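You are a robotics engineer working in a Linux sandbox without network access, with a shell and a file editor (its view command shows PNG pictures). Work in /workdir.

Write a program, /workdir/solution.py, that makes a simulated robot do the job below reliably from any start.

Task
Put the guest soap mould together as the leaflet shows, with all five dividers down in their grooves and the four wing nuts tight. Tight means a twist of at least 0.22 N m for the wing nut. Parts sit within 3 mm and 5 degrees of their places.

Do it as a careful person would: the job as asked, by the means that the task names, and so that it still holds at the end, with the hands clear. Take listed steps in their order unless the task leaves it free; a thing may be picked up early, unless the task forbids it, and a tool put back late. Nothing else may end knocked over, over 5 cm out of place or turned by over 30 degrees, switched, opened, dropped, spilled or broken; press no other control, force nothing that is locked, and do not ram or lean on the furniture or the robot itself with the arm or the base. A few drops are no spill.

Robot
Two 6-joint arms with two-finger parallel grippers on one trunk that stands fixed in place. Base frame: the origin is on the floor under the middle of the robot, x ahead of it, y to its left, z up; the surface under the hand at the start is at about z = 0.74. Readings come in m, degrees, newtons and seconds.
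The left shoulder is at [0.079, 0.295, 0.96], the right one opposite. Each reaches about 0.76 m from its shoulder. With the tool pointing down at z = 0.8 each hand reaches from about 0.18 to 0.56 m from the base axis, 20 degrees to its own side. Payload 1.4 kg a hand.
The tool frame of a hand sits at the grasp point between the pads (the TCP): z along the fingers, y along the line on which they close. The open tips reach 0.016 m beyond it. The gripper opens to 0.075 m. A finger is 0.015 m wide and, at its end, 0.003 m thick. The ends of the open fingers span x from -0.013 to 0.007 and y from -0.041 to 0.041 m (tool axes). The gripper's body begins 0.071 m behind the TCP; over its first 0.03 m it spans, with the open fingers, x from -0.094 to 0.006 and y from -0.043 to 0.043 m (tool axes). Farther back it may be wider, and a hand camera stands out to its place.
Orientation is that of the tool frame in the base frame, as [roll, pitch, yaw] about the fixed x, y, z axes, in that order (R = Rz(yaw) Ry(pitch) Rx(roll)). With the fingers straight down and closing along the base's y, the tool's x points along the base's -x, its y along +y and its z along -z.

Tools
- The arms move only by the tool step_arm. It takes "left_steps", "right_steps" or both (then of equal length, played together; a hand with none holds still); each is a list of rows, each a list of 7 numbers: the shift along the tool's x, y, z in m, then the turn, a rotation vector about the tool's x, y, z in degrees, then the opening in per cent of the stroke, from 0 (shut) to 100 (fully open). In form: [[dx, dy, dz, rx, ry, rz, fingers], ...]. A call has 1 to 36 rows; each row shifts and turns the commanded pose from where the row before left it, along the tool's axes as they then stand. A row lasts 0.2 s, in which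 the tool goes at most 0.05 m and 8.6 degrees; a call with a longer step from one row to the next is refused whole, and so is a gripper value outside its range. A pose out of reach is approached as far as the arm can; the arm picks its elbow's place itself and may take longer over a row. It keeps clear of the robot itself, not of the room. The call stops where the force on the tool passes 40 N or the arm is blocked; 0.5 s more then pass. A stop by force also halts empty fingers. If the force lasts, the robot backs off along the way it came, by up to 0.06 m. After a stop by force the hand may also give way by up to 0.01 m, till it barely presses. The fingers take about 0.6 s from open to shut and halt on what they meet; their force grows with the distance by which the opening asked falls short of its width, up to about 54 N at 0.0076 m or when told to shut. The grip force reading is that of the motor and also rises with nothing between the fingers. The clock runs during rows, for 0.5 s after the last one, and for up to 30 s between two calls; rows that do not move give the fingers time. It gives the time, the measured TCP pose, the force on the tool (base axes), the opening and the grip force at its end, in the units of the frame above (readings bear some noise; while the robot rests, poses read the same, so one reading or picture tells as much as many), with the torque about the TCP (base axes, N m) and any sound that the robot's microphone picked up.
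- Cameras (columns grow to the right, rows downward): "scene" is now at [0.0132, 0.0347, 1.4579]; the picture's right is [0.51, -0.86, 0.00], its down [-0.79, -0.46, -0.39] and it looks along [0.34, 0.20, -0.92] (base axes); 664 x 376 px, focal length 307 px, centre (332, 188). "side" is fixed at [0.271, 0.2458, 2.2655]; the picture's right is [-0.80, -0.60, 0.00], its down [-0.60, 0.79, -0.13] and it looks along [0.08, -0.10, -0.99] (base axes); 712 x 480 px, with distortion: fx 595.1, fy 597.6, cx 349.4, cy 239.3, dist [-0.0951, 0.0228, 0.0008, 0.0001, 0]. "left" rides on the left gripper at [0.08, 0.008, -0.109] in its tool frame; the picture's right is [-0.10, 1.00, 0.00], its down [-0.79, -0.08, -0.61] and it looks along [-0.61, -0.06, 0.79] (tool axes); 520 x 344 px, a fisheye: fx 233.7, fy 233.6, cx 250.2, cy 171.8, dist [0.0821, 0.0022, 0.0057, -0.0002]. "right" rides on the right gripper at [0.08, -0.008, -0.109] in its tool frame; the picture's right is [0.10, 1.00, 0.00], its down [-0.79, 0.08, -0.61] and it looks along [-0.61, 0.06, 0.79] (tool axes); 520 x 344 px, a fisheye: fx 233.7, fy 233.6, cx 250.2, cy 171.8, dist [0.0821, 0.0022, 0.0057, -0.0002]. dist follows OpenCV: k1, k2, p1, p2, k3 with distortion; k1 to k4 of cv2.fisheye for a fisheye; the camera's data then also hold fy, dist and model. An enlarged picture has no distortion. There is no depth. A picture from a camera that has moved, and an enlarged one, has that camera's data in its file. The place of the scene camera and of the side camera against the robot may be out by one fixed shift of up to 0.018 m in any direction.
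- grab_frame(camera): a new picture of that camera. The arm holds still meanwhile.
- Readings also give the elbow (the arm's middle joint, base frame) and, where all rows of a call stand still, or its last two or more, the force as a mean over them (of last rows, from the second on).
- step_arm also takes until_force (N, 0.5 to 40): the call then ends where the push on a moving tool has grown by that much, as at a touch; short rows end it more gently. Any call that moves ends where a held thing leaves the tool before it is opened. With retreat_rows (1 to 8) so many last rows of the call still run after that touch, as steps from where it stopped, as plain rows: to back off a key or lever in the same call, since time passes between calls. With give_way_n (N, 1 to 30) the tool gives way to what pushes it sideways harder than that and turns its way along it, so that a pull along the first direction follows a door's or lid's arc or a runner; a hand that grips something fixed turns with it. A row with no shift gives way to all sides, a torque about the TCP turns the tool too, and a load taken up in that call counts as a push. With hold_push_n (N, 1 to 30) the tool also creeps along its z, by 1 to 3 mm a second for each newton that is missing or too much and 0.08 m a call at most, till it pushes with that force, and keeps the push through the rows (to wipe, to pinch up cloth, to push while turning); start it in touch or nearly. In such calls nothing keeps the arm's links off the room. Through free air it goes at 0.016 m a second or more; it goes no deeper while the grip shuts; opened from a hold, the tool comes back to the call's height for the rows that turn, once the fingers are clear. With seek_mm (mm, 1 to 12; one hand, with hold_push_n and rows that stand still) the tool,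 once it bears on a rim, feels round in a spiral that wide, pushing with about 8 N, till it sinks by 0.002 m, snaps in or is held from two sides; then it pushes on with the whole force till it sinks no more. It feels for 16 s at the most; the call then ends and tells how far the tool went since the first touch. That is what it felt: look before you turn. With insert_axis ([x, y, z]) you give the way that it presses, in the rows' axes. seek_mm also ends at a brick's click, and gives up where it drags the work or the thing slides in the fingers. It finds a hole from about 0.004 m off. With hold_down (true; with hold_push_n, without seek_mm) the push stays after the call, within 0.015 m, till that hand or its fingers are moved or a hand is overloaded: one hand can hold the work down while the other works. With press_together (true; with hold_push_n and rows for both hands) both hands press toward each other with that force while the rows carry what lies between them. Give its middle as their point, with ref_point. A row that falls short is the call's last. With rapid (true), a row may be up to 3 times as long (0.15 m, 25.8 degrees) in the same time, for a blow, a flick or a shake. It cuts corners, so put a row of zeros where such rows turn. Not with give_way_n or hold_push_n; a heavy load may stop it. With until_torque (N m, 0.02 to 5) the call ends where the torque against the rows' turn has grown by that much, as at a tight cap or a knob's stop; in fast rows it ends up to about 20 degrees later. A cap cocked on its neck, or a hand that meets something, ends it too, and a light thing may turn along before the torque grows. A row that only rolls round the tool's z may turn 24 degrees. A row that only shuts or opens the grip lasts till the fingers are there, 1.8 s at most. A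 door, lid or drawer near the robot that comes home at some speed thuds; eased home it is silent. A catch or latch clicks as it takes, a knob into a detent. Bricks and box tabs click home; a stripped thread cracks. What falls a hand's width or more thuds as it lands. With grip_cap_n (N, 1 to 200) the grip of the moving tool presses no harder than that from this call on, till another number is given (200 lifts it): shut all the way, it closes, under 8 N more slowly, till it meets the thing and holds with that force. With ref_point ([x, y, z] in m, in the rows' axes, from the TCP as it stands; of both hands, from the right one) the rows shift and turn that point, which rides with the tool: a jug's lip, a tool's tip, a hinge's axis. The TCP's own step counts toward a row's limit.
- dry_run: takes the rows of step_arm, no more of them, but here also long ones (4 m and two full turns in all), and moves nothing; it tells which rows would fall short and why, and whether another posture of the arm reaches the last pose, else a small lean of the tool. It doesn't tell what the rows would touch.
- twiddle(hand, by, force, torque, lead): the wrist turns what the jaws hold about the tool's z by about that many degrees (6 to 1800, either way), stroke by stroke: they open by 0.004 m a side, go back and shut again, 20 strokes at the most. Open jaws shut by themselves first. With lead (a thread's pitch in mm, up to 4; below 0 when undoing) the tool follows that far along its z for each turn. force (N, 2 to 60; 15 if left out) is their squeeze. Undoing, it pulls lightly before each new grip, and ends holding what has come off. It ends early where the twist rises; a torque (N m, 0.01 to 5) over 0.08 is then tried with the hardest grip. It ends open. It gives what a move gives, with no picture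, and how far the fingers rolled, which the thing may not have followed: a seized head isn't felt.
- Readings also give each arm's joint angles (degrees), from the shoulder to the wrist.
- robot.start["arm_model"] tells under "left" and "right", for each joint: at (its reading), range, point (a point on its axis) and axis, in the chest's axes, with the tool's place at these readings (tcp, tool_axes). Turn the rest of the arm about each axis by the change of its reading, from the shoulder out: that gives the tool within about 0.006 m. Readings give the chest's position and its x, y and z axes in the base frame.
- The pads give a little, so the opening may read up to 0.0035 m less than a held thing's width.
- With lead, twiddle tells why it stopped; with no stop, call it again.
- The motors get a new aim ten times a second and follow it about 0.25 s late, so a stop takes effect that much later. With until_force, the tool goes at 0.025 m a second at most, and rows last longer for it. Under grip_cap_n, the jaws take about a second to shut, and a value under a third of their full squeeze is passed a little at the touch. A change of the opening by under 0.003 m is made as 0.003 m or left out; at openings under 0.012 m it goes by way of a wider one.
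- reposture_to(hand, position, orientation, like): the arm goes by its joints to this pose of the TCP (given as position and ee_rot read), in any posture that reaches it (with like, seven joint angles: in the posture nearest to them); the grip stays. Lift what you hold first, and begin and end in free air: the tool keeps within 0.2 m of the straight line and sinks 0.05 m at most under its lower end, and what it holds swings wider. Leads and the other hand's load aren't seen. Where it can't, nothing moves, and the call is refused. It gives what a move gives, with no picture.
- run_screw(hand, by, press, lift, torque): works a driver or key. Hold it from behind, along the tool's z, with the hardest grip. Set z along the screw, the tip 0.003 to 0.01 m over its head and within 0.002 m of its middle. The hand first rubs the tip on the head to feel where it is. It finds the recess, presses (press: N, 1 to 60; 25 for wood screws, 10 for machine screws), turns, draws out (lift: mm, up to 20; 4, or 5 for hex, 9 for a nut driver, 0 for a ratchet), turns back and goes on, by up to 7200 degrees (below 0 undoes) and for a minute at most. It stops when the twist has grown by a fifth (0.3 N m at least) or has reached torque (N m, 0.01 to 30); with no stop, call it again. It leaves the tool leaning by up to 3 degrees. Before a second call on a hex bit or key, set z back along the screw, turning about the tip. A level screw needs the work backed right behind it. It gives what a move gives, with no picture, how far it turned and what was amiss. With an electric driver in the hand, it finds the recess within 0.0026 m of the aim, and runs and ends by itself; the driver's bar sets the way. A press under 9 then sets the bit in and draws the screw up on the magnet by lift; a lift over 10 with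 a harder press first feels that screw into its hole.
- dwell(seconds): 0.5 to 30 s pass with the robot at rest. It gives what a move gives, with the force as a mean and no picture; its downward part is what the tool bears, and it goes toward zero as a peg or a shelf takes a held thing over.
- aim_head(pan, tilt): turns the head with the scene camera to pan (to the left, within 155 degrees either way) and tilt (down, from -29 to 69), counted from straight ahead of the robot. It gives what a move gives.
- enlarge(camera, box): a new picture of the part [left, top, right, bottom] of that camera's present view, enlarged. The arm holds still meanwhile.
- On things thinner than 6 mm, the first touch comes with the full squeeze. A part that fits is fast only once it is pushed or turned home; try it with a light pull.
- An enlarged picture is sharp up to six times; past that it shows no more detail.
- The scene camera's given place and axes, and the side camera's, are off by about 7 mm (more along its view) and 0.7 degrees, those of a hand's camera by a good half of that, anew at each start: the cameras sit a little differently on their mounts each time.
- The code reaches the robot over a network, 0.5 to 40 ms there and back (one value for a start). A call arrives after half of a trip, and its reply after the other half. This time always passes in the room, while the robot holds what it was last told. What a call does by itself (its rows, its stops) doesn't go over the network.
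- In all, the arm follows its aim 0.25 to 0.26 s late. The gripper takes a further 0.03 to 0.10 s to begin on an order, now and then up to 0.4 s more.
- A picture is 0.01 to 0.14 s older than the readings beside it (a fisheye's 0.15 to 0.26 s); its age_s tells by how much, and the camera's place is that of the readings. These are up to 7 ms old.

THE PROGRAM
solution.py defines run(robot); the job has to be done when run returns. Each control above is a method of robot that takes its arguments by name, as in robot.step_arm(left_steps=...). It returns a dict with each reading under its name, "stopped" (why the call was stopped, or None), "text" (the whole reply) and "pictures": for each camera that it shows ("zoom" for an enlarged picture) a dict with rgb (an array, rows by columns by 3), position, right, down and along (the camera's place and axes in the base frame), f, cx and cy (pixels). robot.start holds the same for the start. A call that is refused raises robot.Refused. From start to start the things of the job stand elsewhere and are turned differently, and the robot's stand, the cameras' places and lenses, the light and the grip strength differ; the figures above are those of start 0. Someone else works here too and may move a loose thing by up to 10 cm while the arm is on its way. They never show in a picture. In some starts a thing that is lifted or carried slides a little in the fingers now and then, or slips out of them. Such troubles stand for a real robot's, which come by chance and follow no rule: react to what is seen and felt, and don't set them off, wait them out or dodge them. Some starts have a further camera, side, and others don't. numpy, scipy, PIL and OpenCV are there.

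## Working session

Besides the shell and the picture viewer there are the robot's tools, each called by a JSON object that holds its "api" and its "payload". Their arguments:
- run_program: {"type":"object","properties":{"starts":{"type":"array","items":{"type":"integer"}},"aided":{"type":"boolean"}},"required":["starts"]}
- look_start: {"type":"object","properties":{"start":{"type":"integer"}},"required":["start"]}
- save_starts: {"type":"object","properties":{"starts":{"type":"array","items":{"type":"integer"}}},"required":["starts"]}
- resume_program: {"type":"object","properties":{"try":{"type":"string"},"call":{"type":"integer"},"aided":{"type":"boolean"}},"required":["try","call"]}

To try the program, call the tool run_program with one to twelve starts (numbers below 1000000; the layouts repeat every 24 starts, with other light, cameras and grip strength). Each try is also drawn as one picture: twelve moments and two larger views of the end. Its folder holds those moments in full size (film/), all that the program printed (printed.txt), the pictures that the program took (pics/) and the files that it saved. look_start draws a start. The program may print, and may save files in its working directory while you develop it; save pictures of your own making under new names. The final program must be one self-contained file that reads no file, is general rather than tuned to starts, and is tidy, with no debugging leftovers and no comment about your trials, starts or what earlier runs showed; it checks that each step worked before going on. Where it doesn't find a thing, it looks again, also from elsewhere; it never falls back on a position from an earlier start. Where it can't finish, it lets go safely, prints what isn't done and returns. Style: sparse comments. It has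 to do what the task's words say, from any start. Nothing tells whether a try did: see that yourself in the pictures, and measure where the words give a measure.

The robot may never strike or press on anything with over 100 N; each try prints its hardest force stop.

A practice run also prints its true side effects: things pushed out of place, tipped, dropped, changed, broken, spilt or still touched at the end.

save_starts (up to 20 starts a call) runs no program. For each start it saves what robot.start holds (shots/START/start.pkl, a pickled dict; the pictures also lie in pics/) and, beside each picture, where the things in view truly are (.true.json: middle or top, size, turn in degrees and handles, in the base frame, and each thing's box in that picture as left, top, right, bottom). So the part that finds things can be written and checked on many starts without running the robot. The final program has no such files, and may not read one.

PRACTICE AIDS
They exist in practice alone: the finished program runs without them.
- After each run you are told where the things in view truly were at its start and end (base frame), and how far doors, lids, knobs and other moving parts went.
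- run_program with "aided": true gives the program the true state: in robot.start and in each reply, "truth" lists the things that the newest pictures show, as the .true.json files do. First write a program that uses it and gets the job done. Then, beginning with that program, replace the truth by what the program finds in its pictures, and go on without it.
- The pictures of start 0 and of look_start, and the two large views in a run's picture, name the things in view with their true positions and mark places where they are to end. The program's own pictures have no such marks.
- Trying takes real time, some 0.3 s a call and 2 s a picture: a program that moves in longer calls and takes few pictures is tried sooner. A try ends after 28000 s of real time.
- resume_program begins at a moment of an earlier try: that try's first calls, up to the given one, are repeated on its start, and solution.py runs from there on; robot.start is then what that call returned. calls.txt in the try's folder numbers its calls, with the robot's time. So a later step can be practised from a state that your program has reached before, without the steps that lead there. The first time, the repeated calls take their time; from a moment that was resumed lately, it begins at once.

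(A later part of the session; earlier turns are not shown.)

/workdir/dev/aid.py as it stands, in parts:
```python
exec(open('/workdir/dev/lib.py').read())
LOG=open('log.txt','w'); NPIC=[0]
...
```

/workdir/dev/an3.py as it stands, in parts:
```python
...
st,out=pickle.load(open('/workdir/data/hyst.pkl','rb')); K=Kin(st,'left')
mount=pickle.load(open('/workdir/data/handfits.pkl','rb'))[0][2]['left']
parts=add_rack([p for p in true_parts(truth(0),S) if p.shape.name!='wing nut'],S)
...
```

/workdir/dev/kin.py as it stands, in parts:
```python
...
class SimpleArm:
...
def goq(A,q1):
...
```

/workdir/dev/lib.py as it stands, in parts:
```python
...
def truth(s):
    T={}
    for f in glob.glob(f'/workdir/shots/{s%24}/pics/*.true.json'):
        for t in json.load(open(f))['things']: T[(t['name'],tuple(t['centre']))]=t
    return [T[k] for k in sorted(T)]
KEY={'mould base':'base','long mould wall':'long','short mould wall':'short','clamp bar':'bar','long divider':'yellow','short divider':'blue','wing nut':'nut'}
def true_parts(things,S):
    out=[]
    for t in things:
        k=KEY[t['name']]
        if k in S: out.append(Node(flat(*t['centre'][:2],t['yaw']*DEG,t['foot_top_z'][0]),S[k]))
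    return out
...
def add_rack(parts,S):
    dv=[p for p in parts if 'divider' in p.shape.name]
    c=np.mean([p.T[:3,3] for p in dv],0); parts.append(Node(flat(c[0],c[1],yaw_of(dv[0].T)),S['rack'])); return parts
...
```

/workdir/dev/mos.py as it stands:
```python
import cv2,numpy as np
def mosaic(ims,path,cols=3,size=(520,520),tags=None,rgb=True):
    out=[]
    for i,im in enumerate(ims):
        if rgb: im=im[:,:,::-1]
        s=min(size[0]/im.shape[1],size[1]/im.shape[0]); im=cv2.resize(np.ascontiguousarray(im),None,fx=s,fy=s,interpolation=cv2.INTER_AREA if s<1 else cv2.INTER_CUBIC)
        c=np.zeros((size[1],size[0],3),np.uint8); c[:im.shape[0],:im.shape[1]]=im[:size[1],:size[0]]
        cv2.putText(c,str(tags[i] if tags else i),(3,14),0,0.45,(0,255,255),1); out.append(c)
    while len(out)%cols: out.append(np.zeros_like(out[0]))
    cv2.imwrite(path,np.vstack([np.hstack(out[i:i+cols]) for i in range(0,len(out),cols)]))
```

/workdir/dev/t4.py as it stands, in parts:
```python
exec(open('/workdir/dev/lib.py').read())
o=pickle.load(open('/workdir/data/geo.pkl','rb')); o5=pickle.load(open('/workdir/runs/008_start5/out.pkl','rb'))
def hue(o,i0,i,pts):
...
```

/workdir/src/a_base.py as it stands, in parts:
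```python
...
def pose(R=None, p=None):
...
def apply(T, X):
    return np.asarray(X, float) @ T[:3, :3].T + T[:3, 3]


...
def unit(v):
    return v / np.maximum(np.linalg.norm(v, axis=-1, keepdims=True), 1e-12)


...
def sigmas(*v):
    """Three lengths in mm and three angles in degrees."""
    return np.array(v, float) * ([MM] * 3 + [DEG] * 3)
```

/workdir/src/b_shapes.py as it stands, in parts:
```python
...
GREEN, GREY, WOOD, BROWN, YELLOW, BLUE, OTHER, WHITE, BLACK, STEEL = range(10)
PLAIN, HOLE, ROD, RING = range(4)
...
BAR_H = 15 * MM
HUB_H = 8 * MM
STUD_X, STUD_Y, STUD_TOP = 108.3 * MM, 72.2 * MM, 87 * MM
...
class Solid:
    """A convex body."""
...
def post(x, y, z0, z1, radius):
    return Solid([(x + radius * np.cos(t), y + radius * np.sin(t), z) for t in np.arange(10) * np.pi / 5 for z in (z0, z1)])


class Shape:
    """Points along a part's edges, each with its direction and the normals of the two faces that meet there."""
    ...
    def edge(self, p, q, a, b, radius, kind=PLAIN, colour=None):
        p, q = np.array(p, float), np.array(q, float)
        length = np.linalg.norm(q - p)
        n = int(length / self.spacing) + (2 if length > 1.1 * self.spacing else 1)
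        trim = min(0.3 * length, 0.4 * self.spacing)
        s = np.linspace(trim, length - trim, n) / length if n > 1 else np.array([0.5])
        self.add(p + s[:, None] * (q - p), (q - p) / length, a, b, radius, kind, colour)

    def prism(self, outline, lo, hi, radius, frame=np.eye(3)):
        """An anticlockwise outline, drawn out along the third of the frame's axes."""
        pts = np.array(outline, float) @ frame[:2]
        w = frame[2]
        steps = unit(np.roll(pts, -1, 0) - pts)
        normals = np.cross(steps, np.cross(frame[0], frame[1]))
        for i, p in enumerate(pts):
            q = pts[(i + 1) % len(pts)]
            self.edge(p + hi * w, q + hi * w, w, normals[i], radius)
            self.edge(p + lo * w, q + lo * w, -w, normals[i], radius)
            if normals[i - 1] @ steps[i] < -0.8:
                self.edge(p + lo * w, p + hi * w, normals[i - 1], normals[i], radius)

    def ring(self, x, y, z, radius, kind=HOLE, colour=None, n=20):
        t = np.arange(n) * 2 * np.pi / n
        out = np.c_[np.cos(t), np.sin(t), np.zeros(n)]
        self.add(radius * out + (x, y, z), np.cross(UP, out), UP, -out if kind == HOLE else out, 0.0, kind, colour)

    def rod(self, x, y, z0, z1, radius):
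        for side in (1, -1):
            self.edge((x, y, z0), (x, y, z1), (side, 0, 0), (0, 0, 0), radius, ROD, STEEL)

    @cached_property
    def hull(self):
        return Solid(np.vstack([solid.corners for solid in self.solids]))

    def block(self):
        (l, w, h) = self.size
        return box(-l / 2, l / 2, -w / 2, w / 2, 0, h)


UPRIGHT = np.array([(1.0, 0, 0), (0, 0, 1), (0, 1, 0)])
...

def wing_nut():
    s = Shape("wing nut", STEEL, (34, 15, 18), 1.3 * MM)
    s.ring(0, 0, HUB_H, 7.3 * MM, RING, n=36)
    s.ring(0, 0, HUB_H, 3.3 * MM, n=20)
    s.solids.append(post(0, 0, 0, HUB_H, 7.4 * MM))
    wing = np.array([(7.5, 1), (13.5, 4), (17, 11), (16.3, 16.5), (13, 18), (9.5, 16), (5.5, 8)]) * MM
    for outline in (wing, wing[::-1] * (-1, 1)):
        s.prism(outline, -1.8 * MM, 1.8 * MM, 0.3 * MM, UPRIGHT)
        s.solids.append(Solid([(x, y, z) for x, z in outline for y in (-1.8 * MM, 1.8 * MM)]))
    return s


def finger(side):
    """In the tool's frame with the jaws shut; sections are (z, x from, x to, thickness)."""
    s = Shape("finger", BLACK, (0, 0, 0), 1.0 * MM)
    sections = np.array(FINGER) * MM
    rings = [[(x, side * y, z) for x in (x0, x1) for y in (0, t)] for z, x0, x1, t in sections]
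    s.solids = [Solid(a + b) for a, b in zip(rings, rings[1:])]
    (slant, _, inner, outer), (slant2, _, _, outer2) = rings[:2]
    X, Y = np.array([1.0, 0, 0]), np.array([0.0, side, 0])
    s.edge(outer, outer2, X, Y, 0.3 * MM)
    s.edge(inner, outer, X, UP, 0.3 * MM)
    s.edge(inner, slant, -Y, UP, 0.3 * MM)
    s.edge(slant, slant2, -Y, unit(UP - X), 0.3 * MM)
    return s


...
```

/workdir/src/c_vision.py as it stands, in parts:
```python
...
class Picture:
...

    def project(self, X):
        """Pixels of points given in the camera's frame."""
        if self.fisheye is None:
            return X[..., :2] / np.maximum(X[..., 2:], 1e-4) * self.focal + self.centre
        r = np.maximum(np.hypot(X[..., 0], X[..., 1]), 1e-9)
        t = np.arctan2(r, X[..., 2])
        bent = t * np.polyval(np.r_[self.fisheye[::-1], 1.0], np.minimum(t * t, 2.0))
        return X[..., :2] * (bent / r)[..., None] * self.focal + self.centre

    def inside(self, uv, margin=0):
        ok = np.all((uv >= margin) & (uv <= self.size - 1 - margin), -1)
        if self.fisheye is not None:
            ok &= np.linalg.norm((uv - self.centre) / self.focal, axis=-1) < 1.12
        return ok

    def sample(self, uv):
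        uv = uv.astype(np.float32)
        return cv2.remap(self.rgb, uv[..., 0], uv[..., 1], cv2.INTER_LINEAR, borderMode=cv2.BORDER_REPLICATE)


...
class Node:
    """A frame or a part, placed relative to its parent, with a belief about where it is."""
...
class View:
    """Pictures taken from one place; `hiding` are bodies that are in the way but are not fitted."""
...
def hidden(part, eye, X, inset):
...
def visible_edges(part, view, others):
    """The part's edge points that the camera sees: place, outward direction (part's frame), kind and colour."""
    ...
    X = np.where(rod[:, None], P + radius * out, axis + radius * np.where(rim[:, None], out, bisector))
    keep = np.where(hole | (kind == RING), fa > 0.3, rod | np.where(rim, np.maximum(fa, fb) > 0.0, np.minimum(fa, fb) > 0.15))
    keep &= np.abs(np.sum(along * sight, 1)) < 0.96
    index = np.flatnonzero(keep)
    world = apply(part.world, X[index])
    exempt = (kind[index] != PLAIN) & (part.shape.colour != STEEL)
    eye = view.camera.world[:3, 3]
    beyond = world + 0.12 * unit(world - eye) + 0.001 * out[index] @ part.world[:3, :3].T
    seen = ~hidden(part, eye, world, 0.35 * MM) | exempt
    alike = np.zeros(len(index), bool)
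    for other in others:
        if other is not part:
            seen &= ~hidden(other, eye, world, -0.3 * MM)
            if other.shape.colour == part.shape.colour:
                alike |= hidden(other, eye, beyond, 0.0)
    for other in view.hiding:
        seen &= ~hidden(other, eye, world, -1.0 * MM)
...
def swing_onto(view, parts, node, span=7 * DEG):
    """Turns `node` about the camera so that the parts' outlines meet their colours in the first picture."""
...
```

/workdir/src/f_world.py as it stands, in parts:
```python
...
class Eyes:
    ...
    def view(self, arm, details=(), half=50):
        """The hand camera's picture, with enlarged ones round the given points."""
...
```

View /workdir/pics/a.png

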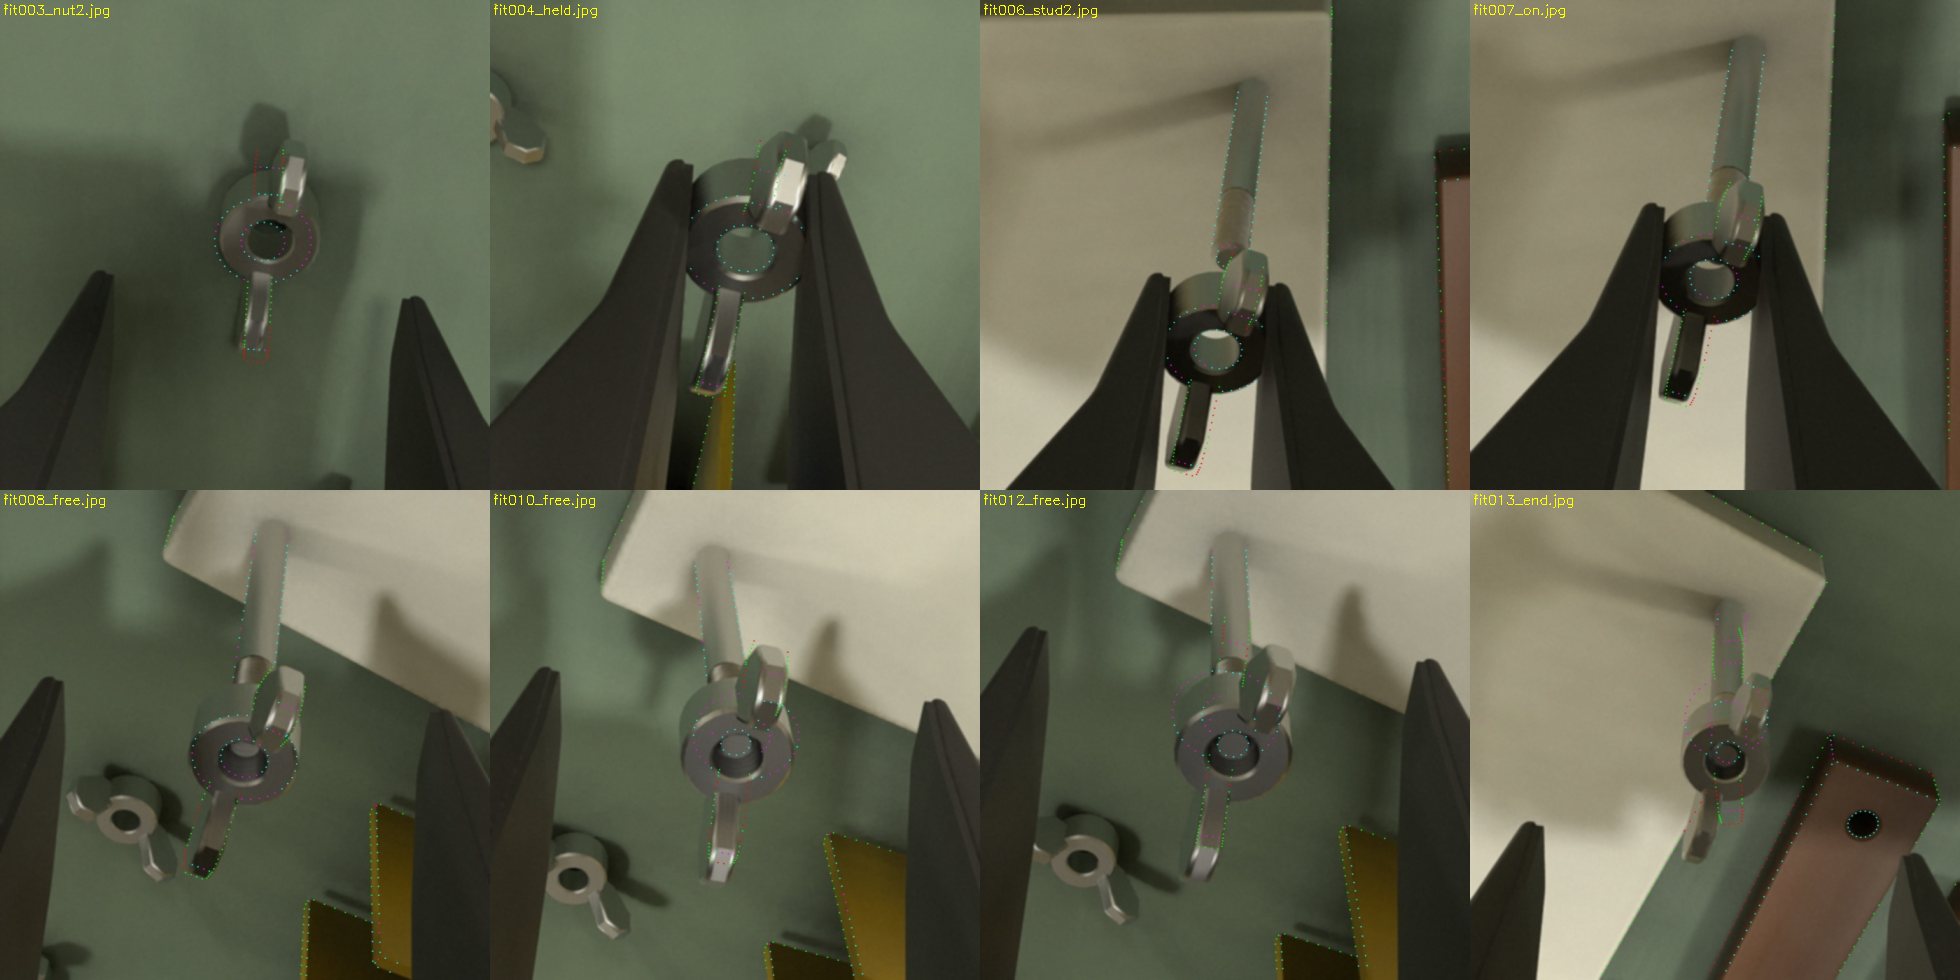

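```bash
cd /workdir; cat > dev/t6.py <<'E'
exec(open('/workdir/dev/lib.py').read())
o=pickle.load(open('/workdir/data/geo.pkl','rb'))
mount=pickle.load(open('/workdir/data/handfits.pkl','rb'))[0][2]['right']
parts=add_rack(true_parts(truth(0),S),S); nuts=[p for p in parts if p.shape.name=='wing nut']; rest=[p for p in parts if p not in nuts]
p0=Picture(o[16][2]); pics=[p0]+[Picture(o[j][2],p0.hue) for j in (17,18,19)]
cam=Node(p0.given.copy()); v=View(cam,pics); swing_onto(v,rest,cam); Fit([v],rest,{cam:sigmas(20,20,20,5,5,5)},reaches=(10,6,4,2,1,0.5))
ims=[]
for n,p in ((nuts[0],pics[2]),(nuts[2],pics[1])):
    # picture resampled onto the nut's own mid-plane and onto the hub's top plane, 0.06 mm per pixel
    g=(np.arange(700)-350)*0.06*MM
    for mode in (0,1):
        a,b=np.meshgrid(g,g); X=np.dstack([a,0*a,0.009-b]) if mode==0 else np.dstack([a,-b,0*a+HUB_H])
        im=np.clip(255*(p.sample(p.project(apply(inv(cam.T)@n.T,X)))/255)**0.8,0,255).astype(np.uint8)
        for k in range(-20,21,5):
            c=int(350+k/0.06); cv2.line(im,(c,0),(c,12),(255,0,0)); cv2.putText(im,str(k),(c-8,25),0,0.4,(255,0,0)); c=int(350-(k+(1 if mode==0 else 0))/0.06); cv2.line(im,(0,c),(12,c),(255,0,0)); cv2.putText(im,str(k+(10 if mode==0 else 0)),(14,c+4),0,0.4,(255,0,0))
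        ims.append(im)
    print(apply(inv(n.T),cam.T[:3,3])/MM)
mosaic(ims,'/workdir/pics/a.png',cols=2,size=(700,700))
E
python3 dev/t6.py
```

```text
[  65.02 -183.42  135.03]
[-73.74 193.47 135.03]
```

View /workdir/pics/a.png

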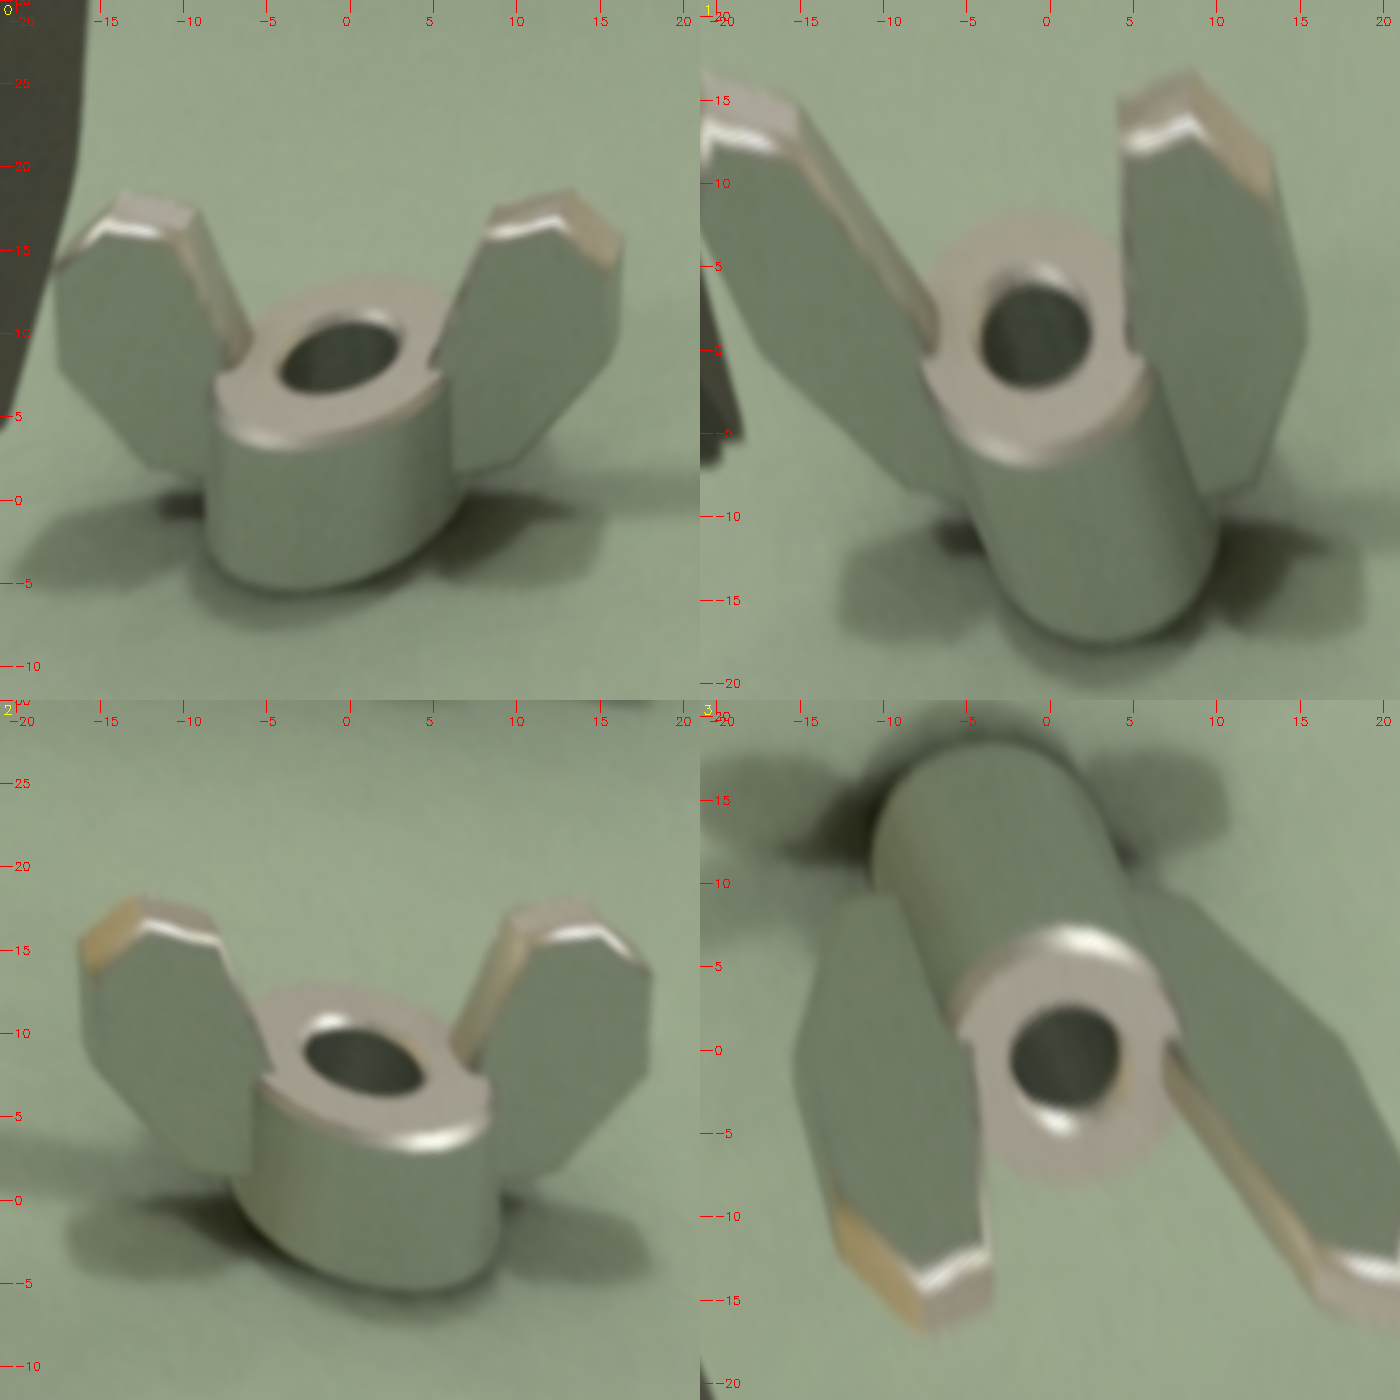

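```bash
cd /workdir; python3 - <<'E'
p='/workdir/src/b_shapes.py'; s=open(p).read()
old=s[s.index("def wing_nut"):s.index("def finger")]
new='''def wing_nut():
    s = Shape("wing nut", STEEL, (34, 15, 18), 1.3 * MM)
    s.ring(0, 0, HUB_H - 0.3 * MM, 7.0 * MM, RING, n=36)
    s.ring(0, 0, HUB_H - 0.4 * MM, 3.3 * MM, n=24)
    s.prism([(7.4 * MM * np.cos(t), 7.4 * MM * np.sin(t)) for t in np.arange(30) * np.pi / 15], 0, None, 0.3 * MM)
    s.rod(0, 0, 0.5 * MM, HUB_H - 0.5 * MM, 7.2 * MM)
    s.solids.append(post(0, 0, 0, HUB_H - 0.4 * MM, 7.3 * MM))
    wing = np.array([(6.5, 2.6), (10.9, 3.2), (16.7, 9.2), (17, 15), (13.6, 18), (9.3, 17.1), (5.8, 8.4)]) * MM
    for outline in (wing, wing[::-1] * (-1, 1)):
        s.prism(outline, -1.7 * MM, 1.7 * MM, 0.4 * MM, UPRIGHT)
        s.solids.append(Solid([(x, y, z) for x, z in outline for y in (-1.7 * MM, 1.7 * MM)]))
    return s


'''
s=s.replace(old,new).replace("HUB_H = 8 * MM","HUB_H = 8.8 * MM")
old=s[s.index("            self.edge(p + hi * w, q + hi * w"):s.index("    def ring")]
new='''            self.edge(p + lo * w, q + lo * w, -w, normals[i], radius)
            if hi is not None:
                self.edge(p + hi * w, q + hi * w, w, normals[i], radius)
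                if normals[i - 1] @ steps[i] < -0.5:
                    self.edge(p + lo * w, p + hi * w, normals[i - 1], normals[i], radius)

'''
s=s.replace(old,new)
open(p,'w').write(s)
p='/workdir/src/c_vision.py'; s=open(p).read()
s=s.replace('''    def project(self, X):''','''    @cached_property
    def grain(self):
        """The direction of the edges as a doubled angle, of length one where they are clear."""
        gx, gy = (cv2.Sobel(self.rgb, -1, *d, scale=0.125) for d in ((1, 0), (0, 1)))
        xx, yy, xy = (gx * gx).sum(2), (gy * gy).sum(2), (gx * gy).sum(2)
        return np.dstack([xx - yy, 2 * xy]) / (xx + yy + (0.018 * (np.linalg.norm(self.rgb, axis=2) + 25)) ** 2)[..., None]

    def project(self, X):''')
s=s.replace("seen = ~hidden(part, eye, world, 0.35 * MM) | exempt","seen = ~hidden(part, eye, world, 0.45 * MM) | exempt")
s+='''

def grid(x=0.0, y=0.0, z=0.0, step=0.5 * MM):
    axes = [np.arange(-round(v / step), round(v / step) + 1) * step for v in (x, y, z)]
    return np.stack(np.meshgrid(*axes, indexing="ij"), -1).reshape(-1, 3)


def search(view, part, others, turns, shifts, step=0.5 * MM):
    """Moves the part by the turn and shift, in its own frame, at which its edges best follow the picture's."""
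    picture, start = view.pictures[-1], part.T
    frame = inv(view.camera.world) @ part.world
    field = cv2.GaussianBlur(picture.grain, (0, 0), max(0.5, 0.4 * step * picture.focal[0] / np.linalg.norm(frame[:3, 3])))
    best = (-1.0, start)
    for R in turns:
        part.T = start @ R
        edges = visible_edges(part, view, others)
        X = apply(frame @ R, edges["X"])
        t = unit(picture.project(X + 1e-4 * edges["along"] @ (frame @ R)[:3, :3].T) - picture.project(X))
        uv = picture.project(X + (shifts @ frame[:3, :3].T)[:, None]).astype(np.float32)
        if len(X) > 10:
            found = cv2.remap(field, uv[..., 0], uv[..., 1], cv2.INTER_LINEAR)
            score = (found[..., 0] * (t[:, 1] ** 2 - t[:, 0] ** 2) - found[..., 1] * 2 * t[:, 0] * t[:, 1]).sum(1)
            score /= max(picture.inside(picture.project(X)).sum(), 10)
            best = max(best, (score.max(), start @ pose(p=shifts[score.argmax()]) @ R), key=lambda b: b[0])
    part.T = best[1]
    return best[0]
'''
open(p,'w').write(s)
E
ls runs/017_start0/pics | head -8; cat runs/017_start0/pics/$(ls runs/017_start0/pics | grep json | sed -n 8p); head -12 runs/017_start0/calls.txt | cut -c1-200
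```

```text
000_left.json
000_left.png
000_right.json
000_right.png
000_scene.json
000_scene.png
000_side.json
000_side.png
{"position": [0.3113, -0.1635, 1.0317], "right": [-0.7813, 0.6242, 0.0018], "down": [0.4921, 0.6142, 0.6169], "along": [0.3838, 0.4829, -0.7871], "f": 233.7, "cx": 250.2, "cy": 171.8, "fy": 233.6, "dist": [0.0821, 0.0022, 0.0057, -0.0002], "model": "fisheye", "age_s": 0.261}1 3.0 s step_arm
2 5.7 s step_arm
3 8.3 s step_arm
4 8.3 s grab_frame
5 8.4 s enlarge
6 8.4 s enlarge
7 8.9 s grab_frame
8 12.9 s step_arm
9 15.5 s step_arm
10 15.5 s grab_frame
11 15.6 s enlarge
12 17.6 s step_arm
```

```bash
cd /workdir; cp solution.py dev/exp_nut.py
cat > solution.py <<'E'
import sys,pickle,os
sys.path.insert(0,'/workdir/dev')
from kin import *
def run(robot):
    L=SimpleArm(robot,'left'); R=SimpleArm(robot,'right'); out={'start':{k:v for k,v in robot.start.items() if k!='pictures'}}
    n=int(os.getcwd().split('start')[-1])
    for A in (L,R): goq(A,np.radians([-75,0,97,83,90,0]))
    robot.aim_head(pan=15,tilt=58)
    out['full']=robot.grab_frame(camera='scene')['pictures']['scene']
    out['tiles']=[robot.enlarge(camera='scene',box=[i*221,j*125,i*221+222,j*125+126])['pictures']['zoom'] for j in range(3) for i in range(3)]
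    out['hand']=[]
    pickle.dump(out,open(f'/workdir/data/survey{n}.pkl','wb'))
E
df -h /workdir | tail -1; cat dev/top.py
```

```text
/dev/vda        252G  2.0G   80G   3% /
import sys,pickle,json,glob
sys.path.insert(0,'/workdir/dev')
from kin import *
def truth(s):
    T={}
    for f in glob.glob(f'/workdir/shots/{s%24}/pics/*.true.json'):
        for t in json.load(open(f))['things']: T[(t['name'],tuple(t['centre']))]=t
    return [T[k] for k in sorted(T)]
def topview(tiles,z=0.74,res=0.002,xr=(0.1,0.9),yr=(-0.45,0.75)):
    xs=np.arange(xr[1],xr[0],-res); ys=np.arange(yr[1],yr[0],-res)
    X,Y=np.meshgrid(xs,ys,indexing='ij'); P=np.c_[X.ravel(),Y.ravel(),np.full(X.size,z)]
    out=np.zeros(X.shape+(3,),np.uint8)
    for p in tiles:
        uv=project(p,P).reshape(X.shape+(2,)).astype(np.float32); h,w=p['rgb'].shape[:2]
        m=(uv[...,0]>=0)&(uv[...,0]<=w-1)&(uv[...,1]>=0)&(uv[...,1]<=h-1)
        out[m]=cv2.remap(p['rgb'],uv[...,0],uv[...,1],cv2.INTER_LINEAR)[m]
    return out
if __name__=='__main__':
    from mos import mosaic
    ims=[];S=list(map(int,sys.argv[1:]))
    for s in S:
        d=pickle.load(open(f'/workdir/data/survey{s}.pkl','rb')); im=topview(d['tiles'])
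        for y in (0.3,-0.3): cv2.circle(im,(int((0.75-y)/0.002),int((0.9-0.06)/0.002)),int(0.46/0.002),(255,0,0),1)
        ims.append(im)
    mosaic(ims,'/workdir/pics/a.png',cols=3,size=(600,400),tags=S)
```

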